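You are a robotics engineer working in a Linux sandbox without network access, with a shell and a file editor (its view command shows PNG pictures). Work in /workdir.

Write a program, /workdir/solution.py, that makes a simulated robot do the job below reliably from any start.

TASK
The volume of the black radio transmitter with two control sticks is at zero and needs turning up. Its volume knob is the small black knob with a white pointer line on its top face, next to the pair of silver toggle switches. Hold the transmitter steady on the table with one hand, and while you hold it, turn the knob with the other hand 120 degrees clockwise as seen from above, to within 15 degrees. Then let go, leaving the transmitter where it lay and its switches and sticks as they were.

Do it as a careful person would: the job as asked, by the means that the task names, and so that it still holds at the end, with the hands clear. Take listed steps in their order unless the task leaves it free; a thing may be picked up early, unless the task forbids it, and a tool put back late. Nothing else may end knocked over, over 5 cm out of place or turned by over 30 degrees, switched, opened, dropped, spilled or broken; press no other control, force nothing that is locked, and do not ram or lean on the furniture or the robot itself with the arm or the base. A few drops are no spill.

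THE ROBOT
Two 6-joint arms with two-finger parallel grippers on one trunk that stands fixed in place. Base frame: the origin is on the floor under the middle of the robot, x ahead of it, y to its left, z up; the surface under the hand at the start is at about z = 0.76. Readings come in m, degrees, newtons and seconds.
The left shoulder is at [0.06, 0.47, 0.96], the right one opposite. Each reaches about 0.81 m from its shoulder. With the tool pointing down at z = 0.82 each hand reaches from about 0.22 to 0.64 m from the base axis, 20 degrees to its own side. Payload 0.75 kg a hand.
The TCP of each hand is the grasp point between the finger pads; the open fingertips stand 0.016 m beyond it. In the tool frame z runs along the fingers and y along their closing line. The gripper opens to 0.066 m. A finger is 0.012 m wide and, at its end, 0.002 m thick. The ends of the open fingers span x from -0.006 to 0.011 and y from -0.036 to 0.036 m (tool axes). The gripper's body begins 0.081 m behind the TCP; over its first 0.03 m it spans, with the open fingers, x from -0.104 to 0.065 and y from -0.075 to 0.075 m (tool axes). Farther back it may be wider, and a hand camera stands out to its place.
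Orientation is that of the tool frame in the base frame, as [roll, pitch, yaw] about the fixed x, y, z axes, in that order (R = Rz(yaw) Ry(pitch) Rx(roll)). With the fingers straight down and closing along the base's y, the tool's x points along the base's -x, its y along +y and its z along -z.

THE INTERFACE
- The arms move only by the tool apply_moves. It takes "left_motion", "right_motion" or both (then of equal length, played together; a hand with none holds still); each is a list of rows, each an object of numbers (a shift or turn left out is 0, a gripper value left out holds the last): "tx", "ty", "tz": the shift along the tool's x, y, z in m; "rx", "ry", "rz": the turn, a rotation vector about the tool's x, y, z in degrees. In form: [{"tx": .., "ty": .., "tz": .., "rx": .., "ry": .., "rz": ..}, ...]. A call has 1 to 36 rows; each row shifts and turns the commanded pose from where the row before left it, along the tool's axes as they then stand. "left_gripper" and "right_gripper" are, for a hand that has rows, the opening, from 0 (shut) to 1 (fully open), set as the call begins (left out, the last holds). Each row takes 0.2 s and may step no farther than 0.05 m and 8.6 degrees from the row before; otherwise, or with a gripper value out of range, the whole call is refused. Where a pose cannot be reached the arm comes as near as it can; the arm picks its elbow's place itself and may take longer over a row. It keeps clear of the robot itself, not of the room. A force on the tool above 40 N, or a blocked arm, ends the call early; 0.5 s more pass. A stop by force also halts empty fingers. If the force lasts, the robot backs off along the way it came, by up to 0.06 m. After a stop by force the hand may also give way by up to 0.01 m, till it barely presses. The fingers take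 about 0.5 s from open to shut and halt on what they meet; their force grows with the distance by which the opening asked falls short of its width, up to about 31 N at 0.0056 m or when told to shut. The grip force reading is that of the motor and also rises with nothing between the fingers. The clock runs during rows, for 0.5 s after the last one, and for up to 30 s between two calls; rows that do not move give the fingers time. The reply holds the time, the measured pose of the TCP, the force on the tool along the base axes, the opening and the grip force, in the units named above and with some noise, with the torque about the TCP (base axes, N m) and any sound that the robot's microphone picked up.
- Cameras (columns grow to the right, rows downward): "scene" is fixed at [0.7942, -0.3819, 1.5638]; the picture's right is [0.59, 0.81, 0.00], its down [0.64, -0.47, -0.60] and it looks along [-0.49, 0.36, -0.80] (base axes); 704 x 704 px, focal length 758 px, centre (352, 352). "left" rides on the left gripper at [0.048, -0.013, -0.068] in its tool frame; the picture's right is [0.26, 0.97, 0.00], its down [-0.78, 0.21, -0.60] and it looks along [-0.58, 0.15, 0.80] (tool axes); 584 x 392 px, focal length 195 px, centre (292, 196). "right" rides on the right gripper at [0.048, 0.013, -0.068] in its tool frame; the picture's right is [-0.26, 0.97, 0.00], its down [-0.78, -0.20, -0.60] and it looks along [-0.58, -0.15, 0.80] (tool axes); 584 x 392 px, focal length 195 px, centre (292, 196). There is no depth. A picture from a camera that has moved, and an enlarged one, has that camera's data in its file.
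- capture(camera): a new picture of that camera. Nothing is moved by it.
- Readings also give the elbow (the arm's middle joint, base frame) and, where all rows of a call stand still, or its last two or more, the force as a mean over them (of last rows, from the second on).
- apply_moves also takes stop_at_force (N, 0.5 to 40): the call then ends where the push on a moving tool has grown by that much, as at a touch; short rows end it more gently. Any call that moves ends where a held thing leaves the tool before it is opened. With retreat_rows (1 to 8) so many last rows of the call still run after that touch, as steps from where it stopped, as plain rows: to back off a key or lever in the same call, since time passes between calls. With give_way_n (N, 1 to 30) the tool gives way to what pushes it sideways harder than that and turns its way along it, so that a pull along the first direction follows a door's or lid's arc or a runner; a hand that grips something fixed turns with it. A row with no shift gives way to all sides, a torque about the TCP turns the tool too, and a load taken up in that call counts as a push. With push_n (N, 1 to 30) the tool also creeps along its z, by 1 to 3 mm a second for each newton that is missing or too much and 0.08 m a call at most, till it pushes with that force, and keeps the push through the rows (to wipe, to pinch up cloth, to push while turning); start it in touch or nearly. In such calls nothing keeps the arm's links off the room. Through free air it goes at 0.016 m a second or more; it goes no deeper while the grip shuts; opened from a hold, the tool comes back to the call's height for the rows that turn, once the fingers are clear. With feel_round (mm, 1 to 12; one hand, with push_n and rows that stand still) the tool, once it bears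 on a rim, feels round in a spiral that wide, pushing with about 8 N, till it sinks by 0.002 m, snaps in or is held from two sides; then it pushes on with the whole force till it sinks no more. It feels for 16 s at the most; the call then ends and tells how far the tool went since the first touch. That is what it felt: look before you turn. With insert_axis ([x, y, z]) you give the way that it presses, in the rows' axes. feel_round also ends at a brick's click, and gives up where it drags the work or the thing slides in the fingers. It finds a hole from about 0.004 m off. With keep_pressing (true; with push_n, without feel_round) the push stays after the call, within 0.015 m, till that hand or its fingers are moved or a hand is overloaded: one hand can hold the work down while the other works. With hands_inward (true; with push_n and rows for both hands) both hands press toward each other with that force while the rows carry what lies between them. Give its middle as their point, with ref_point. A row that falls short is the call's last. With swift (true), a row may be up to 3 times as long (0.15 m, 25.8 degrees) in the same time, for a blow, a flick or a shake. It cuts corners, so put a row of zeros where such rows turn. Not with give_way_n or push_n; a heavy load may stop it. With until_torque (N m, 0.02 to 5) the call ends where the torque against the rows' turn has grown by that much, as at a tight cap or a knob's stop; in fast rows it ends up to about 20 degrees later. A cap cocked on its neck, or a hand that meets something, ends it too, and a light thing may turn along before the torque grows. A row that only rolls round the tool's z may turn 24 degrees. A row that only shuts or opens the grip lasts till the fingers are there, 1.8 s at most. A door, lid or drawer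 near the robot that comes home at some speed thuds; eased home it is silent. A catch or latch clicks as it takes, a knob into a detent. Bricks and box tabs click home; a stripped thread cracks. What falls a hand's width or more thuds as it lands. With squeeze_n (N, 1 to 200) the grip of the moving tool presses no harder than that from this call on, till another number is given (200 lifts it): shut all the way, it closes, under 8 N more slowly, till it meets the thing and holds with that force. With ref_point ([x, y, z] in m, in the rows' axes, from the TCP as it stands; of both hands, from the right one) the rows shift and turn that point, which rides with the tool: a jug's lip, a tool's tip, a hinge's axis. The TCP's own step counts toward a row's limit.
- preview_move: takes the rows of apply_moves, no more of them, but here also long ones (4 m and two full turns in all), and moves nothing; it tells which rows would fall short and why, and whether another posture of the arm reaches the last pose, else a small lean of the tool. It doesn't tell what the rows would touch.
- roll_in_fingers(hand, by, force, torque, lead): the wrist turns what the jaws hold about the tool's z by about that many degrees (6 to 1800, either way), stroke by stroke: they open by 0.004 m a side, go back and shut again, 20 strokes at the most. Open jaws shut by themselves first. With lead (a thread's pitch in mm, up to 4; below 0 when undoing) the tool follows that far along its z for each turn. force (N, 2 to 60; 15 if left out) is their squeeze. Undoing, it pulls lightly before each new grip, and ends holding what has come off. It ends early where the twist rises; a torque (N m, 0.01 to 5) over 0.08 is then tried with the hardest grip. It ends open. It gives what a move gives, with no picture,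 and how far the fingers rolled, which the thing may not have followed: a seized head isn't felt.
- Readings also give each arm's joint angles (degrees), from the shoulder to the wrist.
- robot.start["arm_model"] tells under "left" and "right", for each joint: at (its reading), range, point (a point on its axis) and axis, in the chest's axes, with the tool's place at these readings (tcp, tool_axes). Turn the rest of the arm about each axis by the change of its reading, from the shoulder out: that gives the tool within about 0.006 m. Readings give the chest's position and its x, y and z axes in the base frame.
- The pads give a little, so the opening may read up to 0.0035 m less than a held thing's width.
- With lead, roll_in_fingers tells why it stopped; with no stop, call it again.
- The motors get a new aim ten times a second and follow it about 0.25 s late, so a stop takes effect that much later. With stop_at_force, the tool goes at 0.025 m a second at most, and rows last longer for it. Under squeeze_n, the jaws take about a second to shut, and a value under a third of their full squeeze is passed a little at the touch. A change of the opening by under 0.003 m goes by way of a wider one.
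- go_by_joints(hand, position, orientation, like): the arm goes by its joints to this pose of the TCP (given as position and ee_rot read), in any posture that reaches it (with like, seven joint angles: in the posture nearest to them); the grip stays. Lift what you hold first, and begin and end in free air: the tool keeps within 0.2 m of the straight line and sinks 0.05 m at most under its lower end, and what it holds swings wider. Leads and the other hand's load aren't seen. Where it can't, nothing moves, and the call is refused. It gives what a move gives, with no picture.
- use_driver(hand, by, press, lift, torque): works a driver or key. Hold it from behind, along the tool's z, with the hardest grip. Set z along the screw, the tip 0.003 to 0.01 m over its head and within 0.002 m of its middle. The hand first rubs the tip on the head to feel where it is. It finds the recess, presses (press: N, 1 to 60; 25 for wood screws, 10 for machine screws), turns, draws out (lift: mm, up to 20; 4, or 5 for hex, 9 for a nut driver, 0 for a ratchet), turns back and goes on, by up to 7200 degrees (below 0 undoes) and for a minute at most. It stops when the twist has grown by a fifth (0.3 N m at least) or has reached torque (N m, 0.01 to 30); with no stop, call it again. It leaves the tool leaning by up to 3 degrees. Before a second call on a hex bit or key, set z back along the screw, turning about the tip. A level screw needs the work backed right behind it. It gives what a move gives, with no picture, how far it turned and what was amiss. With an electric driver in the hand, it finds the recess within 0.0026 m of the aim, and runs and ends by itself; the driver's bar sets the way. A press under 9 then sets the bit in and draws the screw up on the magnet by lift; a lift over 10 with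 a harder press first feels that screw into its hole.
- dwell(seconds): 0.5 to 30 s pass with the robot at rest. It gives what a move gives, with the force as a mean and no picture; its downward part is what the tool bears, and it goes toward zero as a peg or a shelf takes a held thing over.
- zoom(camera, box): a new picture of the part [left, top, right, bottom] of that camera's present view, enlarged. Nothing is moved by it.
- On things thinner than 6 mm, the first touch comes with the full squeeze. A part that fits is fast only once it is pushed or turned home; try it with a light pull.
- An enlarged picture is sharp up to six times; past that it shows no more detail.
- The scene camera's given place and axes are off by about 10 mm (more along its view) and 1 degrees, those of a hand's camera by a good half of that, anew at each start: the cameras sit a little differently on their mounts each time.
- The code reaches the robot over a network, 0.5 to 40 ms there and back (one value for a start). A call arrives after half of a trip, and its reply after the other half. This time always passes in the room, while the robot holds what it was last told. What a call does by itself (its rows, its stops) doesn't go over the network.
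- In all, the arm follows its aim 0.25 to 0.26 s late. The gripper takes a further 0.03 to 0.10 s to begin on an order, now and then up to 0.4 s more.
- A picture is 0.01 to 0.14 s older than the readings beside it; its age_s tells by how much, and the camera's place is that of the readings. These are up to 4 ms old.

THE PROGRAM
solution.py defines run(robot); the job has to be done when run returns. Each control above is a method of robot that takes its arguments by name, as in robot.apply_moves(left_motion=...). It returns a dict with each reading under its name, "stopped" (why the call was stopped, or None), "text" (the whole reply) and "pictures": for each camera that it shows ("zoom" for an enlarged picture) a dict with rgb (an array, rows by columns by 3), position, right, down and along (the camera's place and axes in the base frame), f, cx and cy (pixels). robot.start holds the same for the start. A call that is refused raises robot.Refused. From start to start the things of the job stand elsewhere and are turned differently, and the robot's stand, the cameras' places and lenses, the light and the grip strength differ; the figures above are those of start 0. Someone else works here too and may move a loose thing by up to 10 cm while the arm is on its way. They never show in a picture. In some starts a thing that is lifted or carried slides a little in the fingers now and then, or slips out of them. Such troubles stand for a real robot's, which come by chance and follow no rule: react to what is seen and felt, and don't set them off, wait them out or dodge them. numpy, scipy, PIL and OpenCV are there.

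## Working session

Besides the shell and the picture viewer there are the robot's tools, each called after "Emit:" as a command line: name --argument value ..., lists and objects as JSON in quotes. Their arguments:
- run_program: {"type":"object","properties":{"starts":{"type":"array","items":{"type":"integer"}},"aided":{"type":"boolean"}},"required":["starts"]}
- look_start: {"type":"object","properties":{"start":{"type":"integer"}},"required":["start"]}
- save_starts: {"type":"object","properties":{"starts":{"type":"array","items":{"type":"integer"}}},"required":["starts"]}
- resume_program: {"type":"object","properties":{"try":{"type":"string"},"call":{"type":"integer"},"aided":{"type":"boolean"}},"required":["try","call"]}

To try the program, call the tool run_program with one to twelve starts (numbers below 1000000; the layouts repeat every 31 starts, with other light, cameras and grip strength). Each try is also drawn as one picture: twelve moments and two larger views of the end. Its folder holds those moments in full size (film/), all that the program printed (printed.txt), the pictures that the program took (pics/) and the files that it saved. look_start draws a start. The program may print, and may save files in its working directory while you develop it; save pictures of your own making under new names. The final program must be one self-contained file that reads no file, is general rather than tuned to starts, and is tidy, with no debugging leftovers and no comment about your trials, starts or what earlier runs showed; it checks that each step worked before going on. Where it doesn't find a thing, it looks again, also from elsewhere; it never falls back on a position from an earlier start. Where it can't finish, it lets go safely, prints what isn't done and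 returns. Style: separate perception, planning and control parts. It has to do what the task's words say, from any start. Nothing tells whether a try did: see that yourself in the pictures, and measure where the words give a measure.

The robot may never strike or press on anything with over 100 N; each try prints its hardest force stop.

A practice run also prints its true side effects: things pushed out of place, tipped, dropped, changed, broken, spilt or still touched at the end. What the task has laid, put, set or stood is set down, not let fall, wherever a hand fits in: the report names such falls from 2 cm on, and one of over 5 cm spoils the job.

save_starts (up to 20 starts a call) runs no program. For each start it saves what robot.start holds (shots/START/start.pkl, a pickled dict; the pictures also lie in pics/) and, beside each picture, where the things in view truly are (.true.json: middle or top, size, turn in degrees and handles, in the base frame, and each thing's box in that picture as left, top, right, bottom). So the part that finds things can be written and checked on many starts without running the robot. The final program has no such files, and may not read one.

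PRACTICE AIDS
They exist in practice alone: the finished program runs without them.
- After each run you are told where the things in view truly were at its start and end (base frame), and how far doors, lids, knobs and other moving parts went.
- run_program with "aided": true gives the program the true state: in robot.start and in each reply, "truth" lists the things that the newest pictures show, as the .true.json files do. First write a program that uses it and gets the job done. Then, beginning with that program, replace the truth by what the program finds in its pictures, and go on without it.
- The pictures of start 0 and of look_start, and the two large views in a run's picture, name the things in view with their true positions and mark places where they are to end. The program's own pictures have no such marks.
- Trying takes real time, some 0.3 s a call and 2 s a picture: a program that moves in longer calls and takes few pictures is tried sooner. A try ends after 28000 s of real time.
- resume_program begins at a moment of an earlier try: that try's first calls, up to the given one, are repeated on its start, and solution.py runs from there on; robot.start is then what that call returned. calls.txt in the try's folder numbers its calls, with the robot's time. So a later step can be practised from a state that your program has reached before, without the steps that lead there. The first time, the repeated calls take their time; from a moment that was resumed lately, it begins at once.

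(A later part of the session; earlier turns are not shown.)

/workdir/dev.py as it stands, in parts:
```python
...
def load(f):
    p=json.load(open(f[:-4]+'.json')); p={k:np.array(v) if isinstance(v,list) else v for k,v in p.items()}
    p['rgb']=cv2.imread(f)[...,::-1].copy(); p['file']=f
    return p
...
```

```bash
cd /workdir && ls -la . src runs && cat src/a_head.py src/b_model.py src/c_percept.py
```

```text
.:
total 108
drwxr-xr-x  7 agent agent 4096 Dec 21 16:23 .
drwxr-xr-x 22 root  root  4096 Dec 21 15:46 ..
-rw-r--r--  1 agent agent 6111 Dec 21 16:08 ba.pkl
-rw-r--r--  1 agent agent 6366 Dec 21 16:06 ba.py
-rw-r--r--  1 agent agent 1993 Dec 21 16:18 carve.py
-rw-r--r--  1 agent agent 1340 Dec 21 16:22 clear.py
-rw-r--r--  1 agent agent 1671 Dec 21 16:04 dev.py
-rw-r--r--  1 agent agent 1564 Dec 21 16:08 exp.py
-rw-r--r--  1 agent agent 4270 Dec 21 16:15 fingerfit.py
-rw-r--r--  1 agent agent 1108 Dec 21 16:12 kin.py
-rw-r--r--  1 agent agent 2196 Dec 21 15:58 lib0.py
-rw-r--r--  1 agent agent  641 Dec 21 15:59 mont.py
-rw-r--r--  1 agent agent 1220 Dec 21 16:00 parts.py
drwxr-xr-x  2 agent agent 4096 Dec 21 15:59 pics
-rw-r--r--  1 agent agent  872 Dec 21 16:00 poses.npy
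drwxr-xr-x 11 agent agent 4096 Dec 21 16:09 runs
-rw-r--r--  1 agent agent 1562 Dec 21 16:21 scenefits.pkl
drwxr-xr-x 42 agent agent 4096 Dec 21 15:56 shots
-rw-r--r--  1 agent agent 3760 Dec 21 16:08 solution.py
drwxr-xr-x  2 agent agent 4096 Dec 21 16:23 src
drwxr-xr-x  3 agent agent 4096 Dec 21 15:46 start0
-rw-r--r--  1 agent agent 1000 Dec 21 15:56 survey.py
-rw-r--r--  1 agent agent  802 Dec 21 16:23 t_plan.py
-rw-r--r--  1 agent agent  802 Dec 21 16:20 t_scene.py

runs:
total 44
drwxr-xr-x 11 agent agent 4096 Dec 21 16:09 .
drwxr-xr-x  7 agent agent 4096 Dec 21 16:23 ..
drwxr-xr-x  4 agent agent 4096 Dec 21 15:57 003_start12
drwxr-xr-x  4 agent agent 4096 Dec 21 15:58 004_start12
drwxr-xr-x  4 agent agent 4096 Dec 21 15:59 005_start12
drwxr-xr-x  4 agent agent 4096 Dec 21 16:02 006_start8
drwxr-xr-x  4 agent agent 4096 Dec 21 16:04 007_start13
drwxr-xr-x  4 agent agent 4096 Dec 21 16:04 007_start15
drwxr-xr-x  4 agent agent 4096 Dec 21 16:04 007_start29
drwxr-xr-x  4 agent agent 4096 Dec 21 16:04 007_start3
drwxr-xr-x  4 agent agent 4096 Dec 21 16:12 008_start13

src:
total 40
drwxr-xr-x 2 agent agent 4096 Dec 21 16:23 .
drwxr-xr-x 7 agent agent 4096 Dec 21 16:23 ..
-rw-r--r-- 1 agent agent 1847 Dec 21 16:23 a_head.py
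-rw-r--r-- 1 agent agent 3793 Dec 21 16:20 b_model.py
-rw-r--r-- 1 agent agent 5332 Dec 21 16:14 c_percept.py
-rw-r--r-- 1 agent agent 3628 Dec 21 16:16 d_find.py
-rw-r--r-- 1 agent agent 9167 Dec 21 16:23 f_plan.py
"""Turn the volume knob of a radio transmitter 120 degrees clockwise.

One hand grips a handle of the transmitter and bears it down on the table.  The
other is steered onto the knob by its own camera and turns it in short strokes
that keep the fingers away from the toggle switches; the knob's white line is
read after every stroke.

Lengths are in millimetres and angles in degrees; a pose is a 4 x 4 matrix.
"""
from collections import namedtuple
from itertools import product

import cv2
import numpy as np
from scipy import ndimage
from scipy.spatial.distance import cdist
from scipy.spatial.transform import Rotation


class Trouble(Exception):
    """A step did not work out."""


# --------------------------------------------------------------------------
# Geometry
# --------------------------------------------------------------------------

X, Y, Z = np.eye(3)
inv = np.linalg.inv


def unit(vectors):
    return vectors / np.maximum(np.linalg.norm(vectors, axis=-1, keepdims=True), 1e-12)


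def wrap(angle):
    return (angle + 180.0) % 360.0 - 180.0


def frame(rotation=np.eye(3), origin=(0, 0, 0)):
    pose = np.eye(4)
    pose[:3, :3], pose[:3, 3] = rotation, origin
    return pose


def shift(offset):
    return frame(origin=offset)


def turn(rotvec, about=(0, 0, 0)):
    rotation = cv2.Rodrigues(np.radians(np.asarray(rotvec, float)))[0]
    return frame(rotation, about - rotation @ about)


def rotvec_of(pose):
    return Rotation.from_matrix(pose[:3, :3]).as_rotvec(degrees=True)


def apply(pose, points):
    return np.asarray(points, float) @ pose[:3, :3].T + pose[:3, 3]


def heading(vector):
    return np.degrees(np.arctan2(vector[1], vector[0]))


def angle_between(a, b):
    return np.degrees(np.arccos(np.clip(unit(a) @ unit(b), -1, 1)))


def grid(*axes):
    return np.array(list(product(*axes)), float)


# --------------------------------------------------------------------------
# Shapes of the transmitter and of the fingers
#
# The transmitter's frame lies in the middle of its face, with x to the user's
# right, y from the handles to the switches, and z up.
# --------------------------------------------------------------------------

FACE_HEIGHT = 51.5                      # above the table
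KNOB_TOP = np.array([-44.0, 76.6, 8.6])
KNOB_RADIUS = 4.75
NUTS = [(-58.4, 81.05), (-64.9, 64.9), (58.4, 67.0)]
GIMBALS = [(-58.2, 25.3), (60.2, 25.35)]
BUTTONS = [(-22.27 + 13.8 * i, -23.42) for i in range(4)]
SCREEN = (-25.16, 21.9, -11.44, 59.66)
BEZEL = (-27.7, 24.44, -13.98, 62.2)
PLATE = [(-91.5, 46.86), (-72.3, 52.5), (-64.9, 89.9), (-74.0, 86.0), (-85.5, 67.0)]
FACE = [(-81, 20), (-70, 6), (-27, 8), (-27, -31), (24, -31), (24, 8), (70, 6), (83, 20),
        (82, 40), (72, 78), (42, 80), (36, 68), (-30, 70), (-37, 82), (-68, 82), (-84, 50)]

FULL_GAP = 66.0
TIP_Z = 16.0                            # the fingertips, in the tool frame
TIP_FRONT, TIP_REAR, TIP_THICKNESS = 8.3, -1.4, 1.6
FRONT_SLOPE, REAR_SLOPE, OUTER_SLOPE, INNER_SLOPE = 0.203, 0.345, 0.435, 0.092

# Points on edges; seen along its tangent in a picture, an edge is bright on the left.
Edges = namedtuple("Edges", "points tangents")


def joined(parts):
    return Edges(*(np.vstack(column) for column in zip(*parts)))


def path_edges(corners, spacing, margin=0.8):
    parts = []
    for a, b in zip(corners[:-1], corners[1:]):
        length, tangent = np.linalg.norm(b - a), unit(b - a)
        inset = min(margin, length / 2)
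        steps = np.linspace(inset, length - inset, max(1, round(length / spacing)))
        parts.append((a + np.outer(steps, tangent), np.tile(tangent, (len(steps), 1))))
    return joined(parts)


def loop_edges(corners, z, spacing, bright_inside=True):
    corners = np.c_[corners, np.full(len(corners), z)][::1 if bright_inside else -1]
    return path_edges(np.vstack([corners, corners[:1]]), spacing)


def rectangle(left, right, bottom, top):
    return np.array([(left, bottom), (right, bottom), (right, top), (left, top)], float)


def ring(centre, radius, count, phase=0.0):
    angles = np.radians(phase + np.arange(count) * 360.0 / count)
    return np.asarray(centre) + radius * np.c_[np.cos(angles), np.sin(angles)]


def face_edges():
    """The lines on the transmitter's face that do not move with any control."""
    parts = [loop_edges(rectangle(*SCREEN), 4.97, 3),
             loop_edges(rectangle(*BEZEL), 4.36, 3, bright_inside=False),
             path_edges(np.c_[PLATE[:3], np.full(3, 0.44)], 1.5)]
    parts += [loop_edges(rectangle(-5.5, 5.5, -4.4, 4.4) + at, 6.14, 3) for at in BUTTONS]
    parts += [loop_edges(ring(at, 4.14, 6, 30), 2.59, 1.5) for at in NUTS]
    for at in GIMBALS:
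        parts.append(loop_edges(ring(at, 21.56, 48), 0.06, 3))
        parts.append(loop_edges(ring(at, 23.92, 48), 0.0, 3, bright_inside=False))
    return joined(parts)


def finger_corners(side, gap, back):
    """A finger's cross-section `back` behind its tip: front outer, front inner, rear inner, rear outer."""
    front, rear = TIP_FRONT + FRONT_SLOPE * back, TIP_REAR - REAR_SLOPE * back
    inner = side * (gap / 2 + INNER_SLOPE * back)
    outer = side * (gap / 2 + TIP_THICKNESS + OUTER_SLOPE * back)
    return np.c_[[front, front, rear, rear], [outer, inner, inner, outer], np.full(4, TIP_Z - back)]


def finger_edges(gap):
    """The outline of both fingertips as the hand's camera sees it."""
    parts = []
    for side in (-1, 1):
        tip, root = finger_corners(side, gap, 0), finger_corners(side, gap, 25)
        parts.append(path_edges(np.array([root[0], *tip[:3], root[2]])[::-side], 1.2))
    return joined(parts)


FACE_EDGES = face_edges()


# --------------------------------------------------------------------------
# Perception
# --------------------------------------------------------------------------

class View:
    """A picture with its pinhole camera; `pose` is the camera's stated place."""

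    def __init__(self, picture):
        self.rgb = np.asarray(picture["rgb"])
        self.shade = np.log(self.rgb.astype(np.float32).mean(axis=2) + 12)
        self.size = np.array(self.shade.shape[::-1])
        self.focal = picture["f"]
        self.centre = np.array([picture["cx"], picture["cy"]]) - 0.5
        axes = np.column_stack([picture[name] for name in ("right", "down", "along")])
        self.pose = frame(Rotation.from_matrix(axes).as_matrix(), 1000 * np.asarray(picture["position"]))
        self.usable = np.ones(self.shade.shape, np.uint8)

    def pixels(self, pose, points):
        """Where points fall whose frame has this pose before the camera."""
        seen = apply(pose, points)
        return self.focal * seen[..., :2] / np.maximum(seen[..., 2:], 1.0) + self.centre

    def sample(self, image, pixels, border=cv2.BORDER_REPLICATE):
        pixels = np.clip(pixels, -1e4, 1e4).astype(np.float32)
        flat = pixels.reshape(len(pixels), -1, 2)
        values = cv2.remap(image, flat, None, cv2.INTER_LINEAR, borderMode=border)
        return values.reshape(pixels.shape[:-1] + image.shape[2:])

    def shows(self, pixels):
        return self.sample(self.usable, pixels, cv2.BORDER_CONSTANT) > 0

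    def edge_frames(self, pose, edges):
        """Each edge point's pixel, its direction, its bright side and the pixels in a millimetre."""
        pixels = self.pixels(pose, edges.points)
        along = unit(self.pixels(pose, edges.points + 0.1 * edges.tangents) - pixels)
        scale = self.focal / np.maximum(apply(pose, edges.points)[:, 2], 1.0)
        return pixels, along, along[:, ::-1] * (1, -1), scale


Fit = namedtuple("Fit", "pose matched visible spread")


def search_shift(view, poses, edges, shifts, blur):
    """Among these poses, each moved by these shifts, the one whose edges match best."""
    sigma = max(0.7, blur * np.median(view.edge_frames(poses[0], edges)[3]))
    slope = np.dstack(np.gradient(cv2.GaussianBlur(view.shade, (0, 0), sigma))[::-1]) * sigma
    slope *= view.usable[..., None] / (np.linalg.norm(slope, axis=2, keepdims=True) + 0.04)
    best = []
    for pose in poses:
        bright = view.edge_frames(pose, edges)[2]
        pixels = view.pixels(pose, shifts[:, None] + edges.points)
        scores = (view.sample(slope.astype(np.float32), pixels, cv2.BORDER_CONSTANT) * bright).sum(axis=(1, 2))
        best.append((scores.max(), pose @ shift(shifts[scores.argmax()])))
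    return max(best, key=lambda entry: entry[0])[1]


def measure_edges(view, pose, edges, reach, contrast):
    """How far each edge truly lies to its bright side, and whether it was found and is in view."""
    pixels, along, bright, scale = view.edge_frames(pose, edges)
    step, sigma = 0.1, max(0.25, 0.7 / np.median(scale))
    offsets = np.arange(-reach - 3 * sigma, reach + 3 * sigma, step)
    across = offsets[:, None, None] * bright[:, None, None] + np.c_[[-0.3, 0, 0.3]] * along[:, None, None]
    probes = pixels[:, None, None] + scale[:, None, None, None] * across
    visible = view.shows(probes[:, [0, -1], 1]).all(axis=1)
    profile = view.sample(view.shade, probes).mean(axis=2)
    rise = ndimage.gaussian_filter1d(profile, sigma / step, axis=1, order=1) * 2.5 * sigma / step
    left, middle, right = rise[:, :-2], rise[:, 1:-1], rise[:, 2:]
    offsets = offsets[1:-1]
    peaks = (middle >= left) & (middle > right) & (middle > contrast) & (abs(offsets) < reach)
    merit = peaks * np.sqrt(abs(middle)) * np.exp(-0.5 * (offsets / reach) ** 2)
    pick = np.arange(len(merit)), merit.argmax(axis=1)
    bend = np.minimum(left[pick] - 2 * middle[pick] + right[pick], -1e-9)
    distance = offsets[pick[1]] + step * np.clip(0.5 * (left[pick] - right[pick]) / bend, -1, 1)
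    return distance, visible & peaks[pick], visible


def fit_edges(view, pose, edges, pivot, slack, reaches, contrast=0.06):
    """Refine a pose by its edges.  `slack` is how many degrees and mm it may well be off at `pivot`."""
    weight = np.diag(np.repeat(np.asarray(slack, float), 3) ** -2)
    moved = np.zeros(6)

    def placed(x):
        return pose @ shift(x[3:]) @ turn(x[:3], pivot)

    for reach in reaches:
        distance, found, visible = measure_edges(view, placed(moved), edges, reach, contrast)
        pixels, _, bright, scale = view.edge_frames(placed(moved), edges)
        slopes = np.column_stack([
            ((view.pixels(placed(moved + 0.01 * e), edges.points) - pixels) * bright).sum(axis=1) / scale / 0.01
            for e in np.eye(6)])
        noise, change = max(reach / 4, 0.3 / np.median(scale)), np.zeros(6)
        for _ in range(8):
            misfit = distance - slopes @ change
            trust = found / (noise ** 2 + misfit ** 2) / 2
            information = slopes.T @ (trust[:, None] * slopes) + weight
            change = np.linalg.solve(information, slopes.T @ (trust * distance) - weight @ moved)
        moved += change
    matched = found & (abs(misfit) < 2 * noise)
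    return Fit(placed(moved), matched, visible, np.sqrt(np.trace(inv(information)[3:, 3:])))
```

```bash
cd /workdir && cat src/d_find.py src/f_plan.py && cat dev.py t_scene.py t_plan.py
```

```text
def face_sketch(cell, half):
    """The face's shades and its outline, drawn on a square of 2 * half millimetres."""
    def fill(image, corners, value):
        cv2.fillPoly(image, [np.int32(np.round(np.asarray(corners) + half))], value)

    shades = np.zeros((2 * half + 1, 2 * half + 1), np.float32)
    outline = shades.copy()
    fill(outline, FACE, 1)
    fill(shades, rectangle(*BEZEL), -0.15)
    fill(shades, rectangle(*SCREEN), 0.3)
    fill(shades, PLATE, 1.1)
    for at in GIMBALS:
        fill(shades, ring(at, 24, 24), -0.3)
        fill(shades, ring(at, 21, 24), 0.45)
    for at in NUTS:
        fill(shades, ring(at, 3.5, 6), 0.8)
    for at in BUTTONS:
        fill(shades, rectangle(-5.5, 5.5, -4.4, 4.4) + at, 0.8)
    return cv2.GaussianBlur(shades, (0, 0), 0.6 * cell), outline


def face_candidates(view, camera, area, height, count):
    """Poses within `area` (x and y limits) of a level plane that look most like the face."""
    cell, half, fine = 3, 114, 1.5
    columns, rows = (np.arange(low - half, high + half, fine) for low, high in area)
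    plane = np.dstack([*np.meshgrid(columns, rows), np.full((len(rows), len(columns)), height)])
    pixels = view.pixels(inv(camera), plane)
    shown = view.shows(pixels).astype(np.float32)
    shade = (view.sample(view.shade, pixels) - view.shade.mean()) * shown
    shown, shade, square = (cv2.GaussianBlur(image, (0, 0), 1.0)[::2, ::2] for image in (shown, shade, shade ** 2))
    shades, outline = face_sketch(cell, half)
    scores, yaws = [], np.arange(0, 360, 6)
    for yaw in yaws:
        spin = cv2.getRotationMatrix2D((half, half), -float(yaw), 1)
        sketch, mask = (cv2.warpAffine(image, spin, image.shape)[::cell, ::cell] for image in (shades, outline))
        n, a, aa, b, bb, ab = (cv2.matchTemplate(image, kernel * mask, cv2.TM_CCORR) for image, kernel in (
            (shown, 1), (shade, 1), (square, 1), (shown, sketch), (shown, sketch ** 2), (shade, sketch)))
        n = np.maximum(n, 1)
        variances = np.maximum(aa - a * a / n, 0.01 * n) * np.maximum(bb - b * b / n, 0.01 * n)
        scores.append((ab - a * b / n) / np.sqrt(variances) * np.sqrt(n / mask.sum()))
    scores = np.array(scores)
    best, best_yaw = scores.max(axis=0), yaws[scores.argmax(axis=0)]
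    peaks = np.argwhere(best == ndimage.maximum_filter(best, 9))
    peaks = sorted(peaks, key=lambda at: -best[tuple(at)])[:count]
    return [shift((area[0][0] + cell * i, area[1][0] + cell * j, height)) @ turn(Z * best_yaw[j, i])
            for j, i in peaks if best[j, i] > 0.2]


def is_sound(fit):
    return fit.matched.sum() >= max(90, 0.5 * fit.visible.sum())


def fit_face(view, pose, leeway):
    """The face's pose before the camera, from one that is off by up to `leeway` millimetres."""
    if leeway > 3:
        steps = np.arange(-leeway, leeway + 1, 1.5)
        sight = unit(inv(pose)[:3, 3] - KNOB_TOP)
        starts = [pose @ shift(sight * nearer) @ turn(Z * yaw, KNOB_TOP)
                  for yaw in (-5, -2.5, 0, 2.5, 5) for nearer in (-leeway, -leeway / 2, 0, leeway / 2, leeway)]
        pose = search_shift(view, starts, Edges(*(part[::2] for part in FACE_EDGES)), grid(steps, steps, [0]), 1.2)
    return fit_edges(view, pose, FACE_EDGES, KNOB_TOP, (4, 10), (4, 3, 2, 1.2, 0.8, 0.6))


def find_face(view, camera, area, height):
    """The transmitter's pose before a camera that stands at `camera`, or None."""
    for candidate in face_candidates(view, camera, area, height, count=5):
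        fit = fit_face(view, inv(camera) @ candidate, leeway=9)
        if is_sound(fit):
            return fit.pose
    return None


# --------------------------------------------------------------------------
# Planning
# --------------------------------------------------------------------------

REAL_JOINTS = [0, 1, 3, 4, 5, 6]        # of the seven that the robot reports
ELBOW, ROLL = 2, 5
LEAST_ELBOW = 30.0                      # the arm is all but straight here
POINTING_DOWN = frame(np.diag([1.0, -1.0, -1.0]))

KNOB_IN_TOOL = np.array([2.0, 0.0, TIP_Z - 5.1])    # the knob's top between the pads
KNOB_GAP = 15.5
HOVER = 22.0
# Headings of the tool's x on the face between which the fingers miss the switches.
STROKE_WINDOWS = [(0.0, -40.0), (176.0, 144.0)]

HANDLE = np.array([(66, -8, -22, 21), (77, -30, -27, 19), (82.5, -40, -29.5, 17), (85.5, -50, -32, 15.5),
                   (87.7, -60, -35, 14.5), (90, -70, -38, 12.5), (91.5, -78, -40, 10)], float)
HANDLE_ACROSS = unit(np.array([0.965, 0.26, 0.0]))
HANDLE_GAP = 50.0


def balls(points, radius):
    points = np.reshape(points, (-1, 3))
    return np.c_[points, np.broadcast_to(radius, len(points))]


def placed_balls(pose, body):
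    return balls(apply(pose, body[:, :3]), body[:, 3])


def clearance(first, second):
    return (cdist(first[:, :3], second[:, :3]) - first[:, 3:] - second[:, 3]).min()


def finger_balls(gap):
    corners = [finger_corners(side, gap, back) for side in (-1, 1) for back in (0, 12, 25, 40, 55)]
    humps = grid([-18, 3, 24], [-gap / 2 - 15, gap / 2 + 15], [-50, -68])
    return np.vstack([balls(corners, 1.0), balls(humps, 12)])


PALM_BALLS = np.vstack([
    balls(grid([-8, 10], np.linspace(-56, 56, 6), [-97]), 23),      # the fingers' rail
    balls(grid([56], [-15, 15], [-80]), 15),                        # the camera
    balls([(-85, 0, -117), (-45, 0, -120)], (32, 22)),              # the bracket on the back
    balls(grid([0], [0], [-135, -165, -200]), 36)])
CONTROL_BALLS = np.vstack([
    balls([(60.2, 25.4, 10), (60.2, 25.4, 21), (-58.2, 19, 10), (-58.2, 14, 20)], 7),
    balls([(x, y + 4, 11) for x, y in NUTS] + [(x, y, 2) for x, y in BUTTONS], 7)])
SHELL_BALLS = np.vstack([
    balls(grid(np.linspace(-76, 78, 12), np.linspace(10, 76, 6), [-13, -35]), 15),
    balls(grid(np.linspace(-19, 16, 4), [-25, -10], [-9, -30]), 15),
    HANDLE, HANDLE * (-1, 1, 1, 1)])


class Arm:
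    """The kinematics of one arm, as its motors read."""

    def __init__(self, start, name):
        model = start["arm_model"][name]
        chest = frame(np.transpose(start["chest axes"]), 1000 * np.array(start["chest position"]))
        self.name = name
        self.home = np.array(model["at"])[REAL_JOINTS]
        self.low, self.high = np.array(model["range"])[REAL_JOINTS].T
        self.points = apply(chest, 1000 * np.array(model["point"])[REAL_JOINTS])
        self.axes = unit(np.array(model["axis"])[REAL_JOINTS] @ chest[:3, :3].T)
        rotation = Rotation.from_matrix(np.transpose(model["tool_axes"])).as_matrix()
        self.tool = chest @ frame(rotation, 1000 * np.array(model["tcp"]))
        self.shoulder = self.points[1]
        self.wrist_in_tool = apply(inv(self.tool), self.points[4])
        straightest = np.where(np.arange(6) == ELBOW, LEAST_ELBOW, self.home)
        self.reach = np.linalg.norm(self.chain(straightest)[1][4] - self.shoulder)

    def chain(self, joints):
        """The tool's pose, and each joint's point and axis."""
        motion, points, axes = np.eye(4), [], []
        for point, axis, angle in zip(self.points, self.axes, joints - self.home):
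            points.append(apply(motion, point))
            axes.append(motion[:3, :3] @ axis)
            motion = motion @ turn(axis * angle, point)
        return motion @ self.tool, np.array(points), np.array(axes)

    def pose(self, joints):
        return self.chain(joints)[0]

    def reaches(self, pose):
        return np.linalg.norm(apply(pose, self.wrist_in_tool) - self.shoulder) <= self.reach

    def solve(self, pose, seed=None):
        """The joints for a pose, nearest to `seed`, or None.  The roll is not held to its range."""
        joints = np.array(self.home if seed is None else seed, float)
        for _ in range(40):
            tool, points, axes = self.chain(joints)
            error = np.r_[np.degrees(pose[:3, 3] - tool[:3, 3]), 200 * rotvec_of(pose @ inv(tool))]
            if abs(error).max() < 0.5:
                inside = (joints >= self.low) & (joints <= self.high)
                return joints if inside[:ROLL].all() else None
            slopes = np.vstack([np.cross(axes, tool[:3, 3] - points).T, 200 * axes.T])
            step = np.linalg.solve(slopes.T @ slopes + np.eye(6), slopes.T @ error)
            joints += step / max(1.0, abs(step).max() / 25)
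            joints[ELBOW] = max(joints[ELBOW], 14.0)
        return None

    def posture(self, pose):
        """The joints for a pose, with room to spare at every joint's ends, or None."""
        joints = self.solve(pose) if self.reaches(pose) else None
        if joints is None:
            return None
        joints[ROLL] = wrap(joints[ROLL])
        return joints if ((joints > self.low + 4) & (joints < self.high - 4)).all() else None

    def body(self, joints, gap):
        tool, points, _ = self.chain(joints)
        links = [np.linspace(points[a], points[b], 7) for a, b in ((1, 2), (2, 4))]
        return np.vstack([placed_balls(tool, np.vstack([finger_balls(gap), PALM_BALLS])), balls(links, 36)])


def leaning(toward, degrees):
    """The turn that tips an upright hand's wrist toward a direction."""
    return turn(unit(np.cross(Z, toward)) * degrees)


def knob_grip(arm, face, tool_heading):
    """The tool's pose on the knob, in the face's frame: as upright as the arm's reach allows."""
    toward = apply(inv(face), arm.shoulder) - KNOB_TOP
    for lean in np.arange(0, 26, 0.5):
        grip = (shift(KNOB_TOP) @ leaning(toward, lean) @ turn(Z * tool_heading)
                @ POINTING_DOWN @ shift(-KNOB_IN_TOOL))
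        if arm.reaches(face @ grip) and arm.reaches(face @ grip @ shift(-Z * HOVER)):
            return grip
    return None


def lean_of(grip):
    return angle_between(grip[:3, 2], -Z)


Stroke = namedtuple("Stroke", "first last postures cost")


def stroke_options(arm, face):
    """The parts of the stroke windows that this arm can roll through."""
    for rank, (first, last) in enumerate(STROKE_WINDOWS):
        runs = [[]]
        for tool_heading in np.arange(first, last - 1, -4):
            grip = knob_grip(arm, face, tool_heading)
            joints = None if grip is None else arm.posture(face @ grip)
            if joints is None or abs(joints[ROLL]) > arm.high[ROLL] - 8:
                runs.append([])
            else:
                runs[-1].append((tool_heading, joints, lean_of(grip)))
        run = max(runs, key=len)
        if len(run) >= 6:
            span = run[0][0] - run[-1][0]
            cost = run[0][2] ** 2 / 8 + (40 - span) / 2 + 4 * rank
            yield Stroke(run[0][0], run[-1][0], [run[0][1], run[-1][1]], cost)


Hold = namedtuple("Hold", "grip width joints cost")


def handle_grips():
    """Grips across either handle that keep the hand off the table, the shell and the controls."""
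    hand = np.vstack([finger_balls(HANDLE_GAP), PALM_BALLS])
    for side, at, pitch, bank, flip in product((-1, 1), (2, 3, 4), range(-60, 61, 10), range(-30, 31, 10), (0, 180)):
        across = HANDLE_ACROSS * (1, side, 1)
        grip = (shift(HANDLE[at, :3] * (side, 1, 1)) @ turn(Z * heading(across)) @ turn(Y * bank) @ turn(X * pitch)
                @ turn(Z * (90 + flip)) @ POINTING_DOWN @ shift((-3, 0, 7 - TIP_Z)))
        body = placed_balls(grip, hand)
        room = min((body[:, 2] - body[:, 3]).min() + FACE_HEIGHT + 3, clearance(body, SHELL_BALLS) + 3,
                   clearance(body, CONTROL_BALLS) - 5)
        if room > 5:
            yield grip, 2 * HANDLE[at, 3], lean_of(grip) / 5 + abs(bank) / 5 + 2 * max(0, 11 - room)


def hold_options(arm, face, grips):
    for grip, width, cost in grips:
        if arm.reaches(face @ grip @ shift(-Z * 60)):
            joints = arm.posture(face @ grip)
            if joints is not None:
                yield Hold(grip, width, joints, cost)


Plan = namedtuple("Plan", "turner holder stroke hold room")


def plan_job(arms, face):
    """Which hand turns and which holds, and how."""
    grips, plans = list(handle_grips()), []
    for turner, holder in (arms, arms[::-1]):
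        strokes = list(stroke_options(turner, face))
        holds = list(hold_options(holder, face, grips)) if strokes else []
        for stroke in strokes:
            swept = np.vstack([turner.body(joints, KNOB_GAP) for joints in stroke.postures])
            swept = np.vstack([swept, swept + (0, 0, 40, 0)])
            for hold in holds:
                room = clearance(swept, holder.body(hold.joints, HANDLE_GAP))
                if room > 15:
                    cost = stroke.cost + hold.cost + max(0, 50 - room) / 2
                    plans.append((cost, Plan(turner.name, holder.name, stroke, hold, room)))
    if not plans:
        raise Trouble("the hands cannot reach both the knob and a handle")
    return min(plans, key=lambda entry: entry[0])[1]


import json, numpy as np, cv2, glob, pickle, os
from scipy.spatial.transform import Rotation as Ro
np.set_printoptions(precision=2,suppress=True,linewidth=170)
POSES=np.load('/workdir/poses.npy')
def Rz(a): return Ro.from_euler('z',a,degrees=True).as_matrix()
def load(f):
    p=json.load(open(f[:-4]+'.json')); p={k:np.array(v) if isinstance(v,list) else v for k,v in p.items()}
    p['rgb']=cv2.imread(f)[...,::-1].copy(); p['file']=f
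    return p
def cam_of(p,start):
    """R,t: transmitter mm -> camera mm (face at z=0 <-> 0.812)"""
    x,y,a=POSES[start%31]
    C=np.array([p['right'],p['down'],p['along']]); u,_,v=np.linalg.svd(C); C=u@v
    return C@Rz(a), C@(np.array([x,y,0.812])-p['position'])*1000
def pr(p,R,t,X):
    Y=np.asarray(X,float)@R.T+t
    return Y[...,:2]/Y[...,2:]*p['f']+[p['cx']-.5,p['cy']-.5]
def rect(p,R,t,x0,x1,y0,y1,s,z=0,gam=0.6,grid=10):
    xs=x0+(np.arange(int((x1-x0)*s)))/s; ys=y1-(np.arange(int((y1-y0)*s)))/s
    X,Y=np.meshgrid(xs,ys); uv=pr(p,R,t,np.dstack([X,Y,X*0+z])).astype(np.float32)
    im=cv2.remap(p['rgb'],uv[...,0],uv[...,1],cv2.INTER_CUBIC)
    im=(255*(im/255.)**gam).astype(np.uint8)
    if grid:
        for x in range(int(np.ceil(x0/grid))*grid,int(x1),grid):
            for y in range(int(np.ceil(y0/grid))*grid,int(y1),grid):
                cv2.drawMarker(im,(int(round((x-x0)*s)),int(round((y1-y)*s))),(0,255,0),0,5)
            cv2.putText(im,str(x),(int((x-x0)*s)-10,12),0,0.4,(255,0,0),1)
        for y in range(int(np.ceil(y0/grid))*grid,int(y1),grid):
            cv2.putText(im,str(y),(0,int((y1-y)*s)+4),0,0.4,(255,0,0),1)
    return im
def wr(f,im): cv2.imwrite(f,np.ascontiguousarray(im[...,::-1]))
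from dev import *
import time
exec(''.join(open(f'src/{f}.py').read() for f in('a_head','b_model','c_percept','d_find')))
out=[]
for i in (1,10,15,24,26,31,32,35,36):
    s=pickle.load(open(f'shots/{i}/start.pkl','rb')); v=View(s['pictures']['scene'])
    P=POSES[i%31]; TX=frame(Rz(P[2]),[P[0]*1000,P[1]*1000,811.5])
    t=time.time(); C=face_candidates(v,v.pose,((200,750),(-350,400)),814,5); t1=time.time()-t
    fs=[fit_face(v,inv(v.pose)@c,9) for c in C[:3]]
    e=v.pose@fs[0].pose
    print(i,round(t1,1),round(time.time()-t,1),[(int(np.linalg.norm(c[:2,3]-TX[:2,3])),int(wrap(heading(c[:3,0])-P[2])),int(f.matched.sum()),int(f.visible.sum())) for c,f in zip(C,fs)],(e[:3,3]-TX[:3,3]).round(),rotvec_of(e@inv(TX)).round(1))
    out.append(fs[0].pose)
pickle.dump(out,open('scenefits.pkl','wb'))
from dev import *
import time,sys
exec(''.join(open(f'src/{f}.py').read() for f in('a_head','b_model','f_plan')))
print(len(list(handle_grips())))
for i in range(31):
    s=pickle.load(open(f'shots/{i}/start.pkl','rb')); arms=[Arm(s,h) for h in('left','right')]
    P=POSES[i%31]; TX=frame(Rz(P[2]),[P[0]*1000,P[1]*1000,811.5]); t=time.time()
    try: p=plan_job(arms,TX)
    except Trouble as e: print(i,e); continue
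    a=arms[p.turner=='right']; g=p.hold.grip
    print(i,round(P[2]),p.turner,'lean',round(lean_of(knob_grip(a,TX,p.stroke.first))),p.stroke.first,p.stroke.last,'| hold',g[:3,3].round(),'lean',round(lean_of(g)),'az',round(heading(-g[:3,2])),'xh',round(heading(g[:3,0])),'cost',round(p.hold.cost),p.hold.joints.round(),'room',round(p.room),round(time.time()-t,1))
print(arms[0].reach)
```

```bash
cd /workdir && cat lib0.py exp.py && cat mont.py
```

```text
import numpy as np, pickle, time
from scipy.spatial.transform import Rotation as Ro
np.set_printoptions(precision=4,suppress=True,linewidth=160)
def proj(p,X):
    d=np.asarray(X)-p['position']; z=d@p['along']
    return np.array([p['cx']+p['f']*(d@p['right'])/z,p['cy']+p['f']*(d@p['down'])/z])
def Rz(a): return Ro.from_euler('z',a,degrees=True).as_matrix()
DOWN=np.diag([-1.,1,-1])
def pose(r,h): return np.array(r[h+'_position']),Ro.from_euler('xyz',r[h+'_ee_rot'],degrees=True).as_matrix()
def rows(p0,R0,p1,R1,step=0.03,ang=8.0,n=None):
    rv=Ro.from_matrix(R0.T@R1).as_rotvec(degrees=True)
    if n is None: n=int(max(1,np.ceil(np.linalg.norm(p1-p0)/step),np.ceil(np.linalg.norm(rv)/ang)))
    out=[];R=R0
    for i in range(n):
        t=R.T@(p1-p0)/n
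        out.append(dict(tx=t[0],ty=t[1],tz=t[2],rx=rv[0]/n,ry=rv[1]/n,rz=rv[2]/n))
        R=R@Ro.from_rotvec(rv/n,degrees=True).as_matrix()
    return [{k:float(v) for k,v in o.items()} for o in out]
LOG=[]
class Bot:
    def __init__(s,robot):
        s.r=robot; s.last=robot.start; s.cmd={h:pose(robot.start,h) for h in('left','right')}
        LOG.append(('start',robot.start))
    def call(s,name,**k):
        r=getattr(s.r,name)(**k); LOG.append((name,r))
        if 'left_position' in r: s.last=r
        return r
    def go(s,h,p,R,grip=None,still=0,step=0.03,**k):
        p=np.array(p,float)
        rw=rows(*s.cmd[h],p,R,step=step)+[{}]*still
        if grip is not None: k[h+'_gripper']=grip
        while rw:
            r=s.call('apply_moves',**{h+'_motion':rw[:36]},**k); rw=rw[36:]
        s.cmd[h]=(p,R)
        q,Q=pose(r,h)
        print(h,'err mm',(q-p)*1000,'rot',Ro.from_matrix(Q@R.T).as_rotvec(degrees=True).round(1),'F',r[h+'_force'],'J',r[h+'_joint angles'],r['stopped'])
        return r
    def zoom(s,cam,c,hw,hh=None):
        W,H=(704,704) if cam=='scene' else (584,392)
        hh=hh or hw
        x=min(max(c[0],hw),W-hw);y=min(max(c[1],hh),H-hh)
        r=s.call('zoom',camera=cam,box=[float(x-hw),float(y-hh),float(x+hw),float(y+hh)])
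        return r['pictures']['zoom']
def save():
    pickle.dump(LOG,open('log.pkl','wb'))
def desc(p): return {k:(v if k!='rgb' else v.shape) for k,v in p.items()}
def run(robot):
    b=Bot(robot); s=robot.start
    tr={t['name']:t for t in s['truth']}
    T=tr['radio transmitter']; K=tr['transmitter volume knob']
    k=np.array(K['centre']); c=np.array(T['centre']); c[2]=0.812
    sp=s['pictures']['scene']
    import io,contextlib
    with contextlib.redirect_stdout(io.StringIO()):
      for h,o,sg in(('right','left',-1),('left','right',1)):
        b.go(o,[0.3,-sg*0.42,1.05],DOWN)
        b.go(h,[0.50,sg*0.26,0.86],DOWN,still=3)
        for g in(1.0,0.75,0.5,0.27,0.0):
            b.call('apply_moves',**{h+'_motion':[{}]*6,h+'_gripper':g})
            LOG.append(('tag',('fing',h)))
            b.call('capture',camera=h)
            b.zoom(h,[292,170],110,74)
        b.go(h,[0.40,sg*0.1,0.98],DOWN,grip=1.0)
        b.go(h,[0.385,0.03,0.90],Rz(-110)@DOWN,grip=1.0,still=5)
        for a in(-110,-70,-30,10,50,90):
            b.go(h,[0.385,0.03,0.90],Rz(a)@DOWN,still=4)
            LOG.append(('tag',('roll',h)))
            b.zoom(h,[292,130],195,130)
        b.go(h,[0.385,0.03,1.0],DOWN)
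      h='left'
      p0=np.array([0.385,0.03,0.89])
      b.go(h,p0,DOWN,still=3)
      LOG.append(('tag',('steps',h)))
      for d in [[0,0,0]]*3+[[i,0,0] for i in(1,2,3,4,6,8,10,8,6,4,2,0,-2,-4)]+[[-4,0,i] for i in(-2,-4,-6,-8,-10,-15,-13,-11,-9,-7,-5,-3,0,3)]+[[-4,i,3] for i in(2,4,6,8,10,8,6,4,2,0)]:
        b.go(h,p0+np.array(d)/1000,DOWN,still=2); LOG.append(('tag',('step',h,b.cmd[h],b.last)))
      for t in(1,2,5,10):
        b.call('dwell',seconds=t); LOG.append(('tag',('step',h,b.cmd[h],b.last)))
    save()
import sys, cv2, numpy as np
# mont.py out cols scale files...
out=sys.argv[1]; cols=int(sys.argv[2]); sc=float(sys.argv[3])
ims=[cv2.imread(f) for f in sys.argv[4:]]
ims=[cv2.resize(i,None,fx=sc,fy=sc,interpolation=cv2.INTER_AREA if sc<1 else cv2.INTER_CUBIC) for i in ims]
H=max(i.shape[0] for i in ims);W=max(i.shape[1] for i in ims)
R=(len(ims)+cols-1)//cols
g=np.zeros((R*H,cols*W,3),np.uint8)
for k,(i,f) in enumerate(zip(ims,sys.argv[4:])):
    i=i.copy(); cv2.putText(i,f.replace('runs/','').replace('pics/','')[-28:],(4,14),0,0.45,(0,0,255),1)
    g[k//cols*H:k//cols*H+i.shape[0],k%cols*W:k%cols*W+i.shape[1]]=i
cv2.imwrite(out,g)
```

View /workdir/start0/pics/000_scene.png

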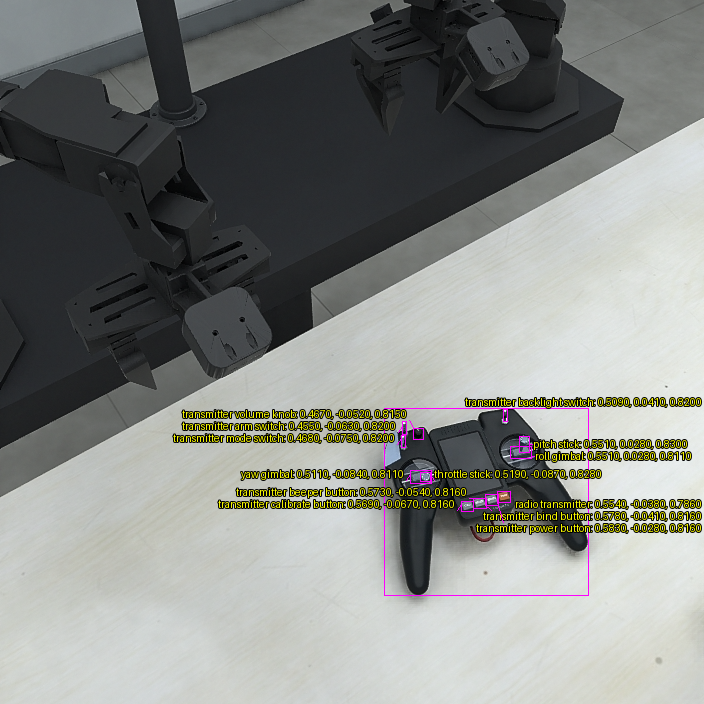

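```bash
cd /workdir && python -c "
import numpy as np
P=np.load('poses.npy')
for i,p in enumerate(P): print(i,np.round(p,3))
"; ls pics | head -50; ls shots/1 shots/1/pics; python mont.py pics/m1.png 3 0.7 shots/{1,15,26,27,32,35}/pics/*scene.png; cat shots/1/pics/*scene.true.json
```

```text
0 [ 5.5400e-01 -3.8000e-02  6.9761e+01]
1 [   0.336    0.206 -164.143]
2 [3.96000e-01 5.40000e-02 1.15272e+02]
3 [4.6400e-01 7.0000e-03 3.8676e+01]
4 [4.8100e-01 9.0000e-03 6.0589e+01]
5 [ 0.408 -0.039 28.08 ]
6 [5.4900e-01 1.0000e-03 7.9985e+01]
7 [4.46000e-01 9.00000e-03 1.58269e+02]
8 [4.7700e-01 5.8000e-02 5.8294e+01]
9 [  0.451   0.179 147.783]
10 [5.25000e-01 2.40000e-02 1.22937e+02]
11 [ 4.45000e-01 -1.10000e-02  1.24102e+02]
12 [4.3600e-01 1.3000e-02 9.9391e+01]
13 [4.2200e-01 3.2000e-02 6.9525e+01]
14 [4.78000e-01 5.40000e-02 1.51984e+02]
15 [ 0.437  0.207 72.762]
16 [ 5.860e-01 -2.200e-02  3.406e+01]
17 [ 0.453 -0.098 36.444]
18 [  0.424   0.152 135.274]
19 [ 4.7700e-01 -3.8000e-02  5.7105e+01]
20 [4.3500e-01 2.6000e-02 8.3936e+01]
21 [5.4000e-01 2.4000e-02 7.0041e+01]
22 [5.66000e-01 3.90000e-02 1.25312e+02]
23 [ 4.29000e-01 -5.20000e-02  1.48425e+02]
24 [ 0.571 -0.027 18.925]
25 [5.2300e-01 2.0000e-02 4.3562e+01]
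26 [ 0.467  0.215 68.406]
27 [ 5.8600e-01 -2.8000e-02  9.1994e+01]
28 [ 4.0800e-01 -1.5000e-02  2.1826e+01]
29 [4.48000e-01 4.80000e-02 1.34235e+02]
30 [ 0.503 -0.    63.506]
m.png
m2.png
survey0.png
survey1.png
shots/1:
pics
start.pkl

shots/1/pics:
000_left.json
000_left.png
000_left.true.json
000_right.json
000_right.png
000_right.true.json
000_scene.json
000_scene.png
000_scene.true.json
{"time_s": 0.0, "things": [{"name": "radio transmitter", "centre": [0.336, 0.206, 0.786], "size": [0.218, 0.178, 0.061], "yaw": -164.0, "tilt": 0, "foot_top_z": [0.756, 0.817], "box": [466, 382, 614, 467]}, {"name": "transmitter volume knob", "centre": [0.4, 0.144, 0.815], "handles": [[0.4, 0.144, 0.817]], "moves": "turns", "axis": [0.0, 0.0, -1.0], "pivot": [0.4, 0.144, 0.812], "now": 0.0, "shut_open": [0.0, 240.0], "box": [512, 439, 519, 447]}, {"name": "transmitter power button", "centre": [0.311, 0.223, 0.816], "handles": [[0.311, 0.223, 0.818]], "moves": "slides", "axis": [0.0, 0.0, -1.0], "now": -0.0, "shut_open": [0.0, 0.001], "box": [536, 398, 544, 404]}, {"name": "transmitter bind button", "centre": [0.325, 0.227, 0.816], "handles": [[0.325, 0.227, 0.818]], "moves": "slides", "axis": [0.0, 0.0, -1.0], "now": -0.0, "shut_open": [0.0, 0.001], "box": [542, 403, 550, 409]}, {"name": "transmitter beeper button", "centre": [0.338, 0.23, 0.816], "handles": [[0.338, 0.23, 0.818]], "moves": "slides", "axis": [0.0, 0.0, -1.0], "now": -0.0, "shut_open": [0.0, 0.001], "box": [547, 408, 556, 414]}, {"name": "transmitter calibrate button", "centre": [0.351, 0.234, 0.816], "handles": [[0.351, 0.234, 0.818]], "moves": "slides", "axis": [0.0, 0.0, -1.0], "now": -0.0, "shut_open": [0.0, 0.001], "box": [553, 413, 561, 419]}, {"name": "pitch stick", "centre": [0.285, 0.165, 0.83], "handles": [[0.285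, 0.165, 0.833]], "moves": "turns", "axis": [0.96, 0.28, 0.0], "pivot": [0.285, 0.165, 0.808], "now": 0.0, "shut_open": [0.0, 25.0], "box": [500, 383, 506, 397]}, {"name": "throttle stick", "centre": [0.397, 0.206, 0.828], "handles": [[0.396, 0.208, 0.831]], "moves": "turns", "axis": [0.96, 0.28, 0.0], "pivot": [0.399, 0.197, 0.808], "now": -25.0, "shut_open": [-25.0, 25.0], "box": [548, 424, 560, 439]}, {"name": "roll gimbal", "centre": [0.285, 0.165, 0.811], "moves": "turns", "axis": [0.28, -0.96, 0.0], "pivot": [0.285, 0.165, 0.808], "now": -0.0, "shut_open": [0.0, 25.0], "box": [495, 393, 507, 402]}, {"name": "yaw gimbal", "centre": [0.399, 0.197, 0.811], "moves": "turns", "axis": [0.28, -0.96, 0.0], "pivot": [0.399, 0.197, 0.808], "now": 0.0, "shut_open": [0.0, 25.0], "box": [541, 435, 554, 446]}]}
```

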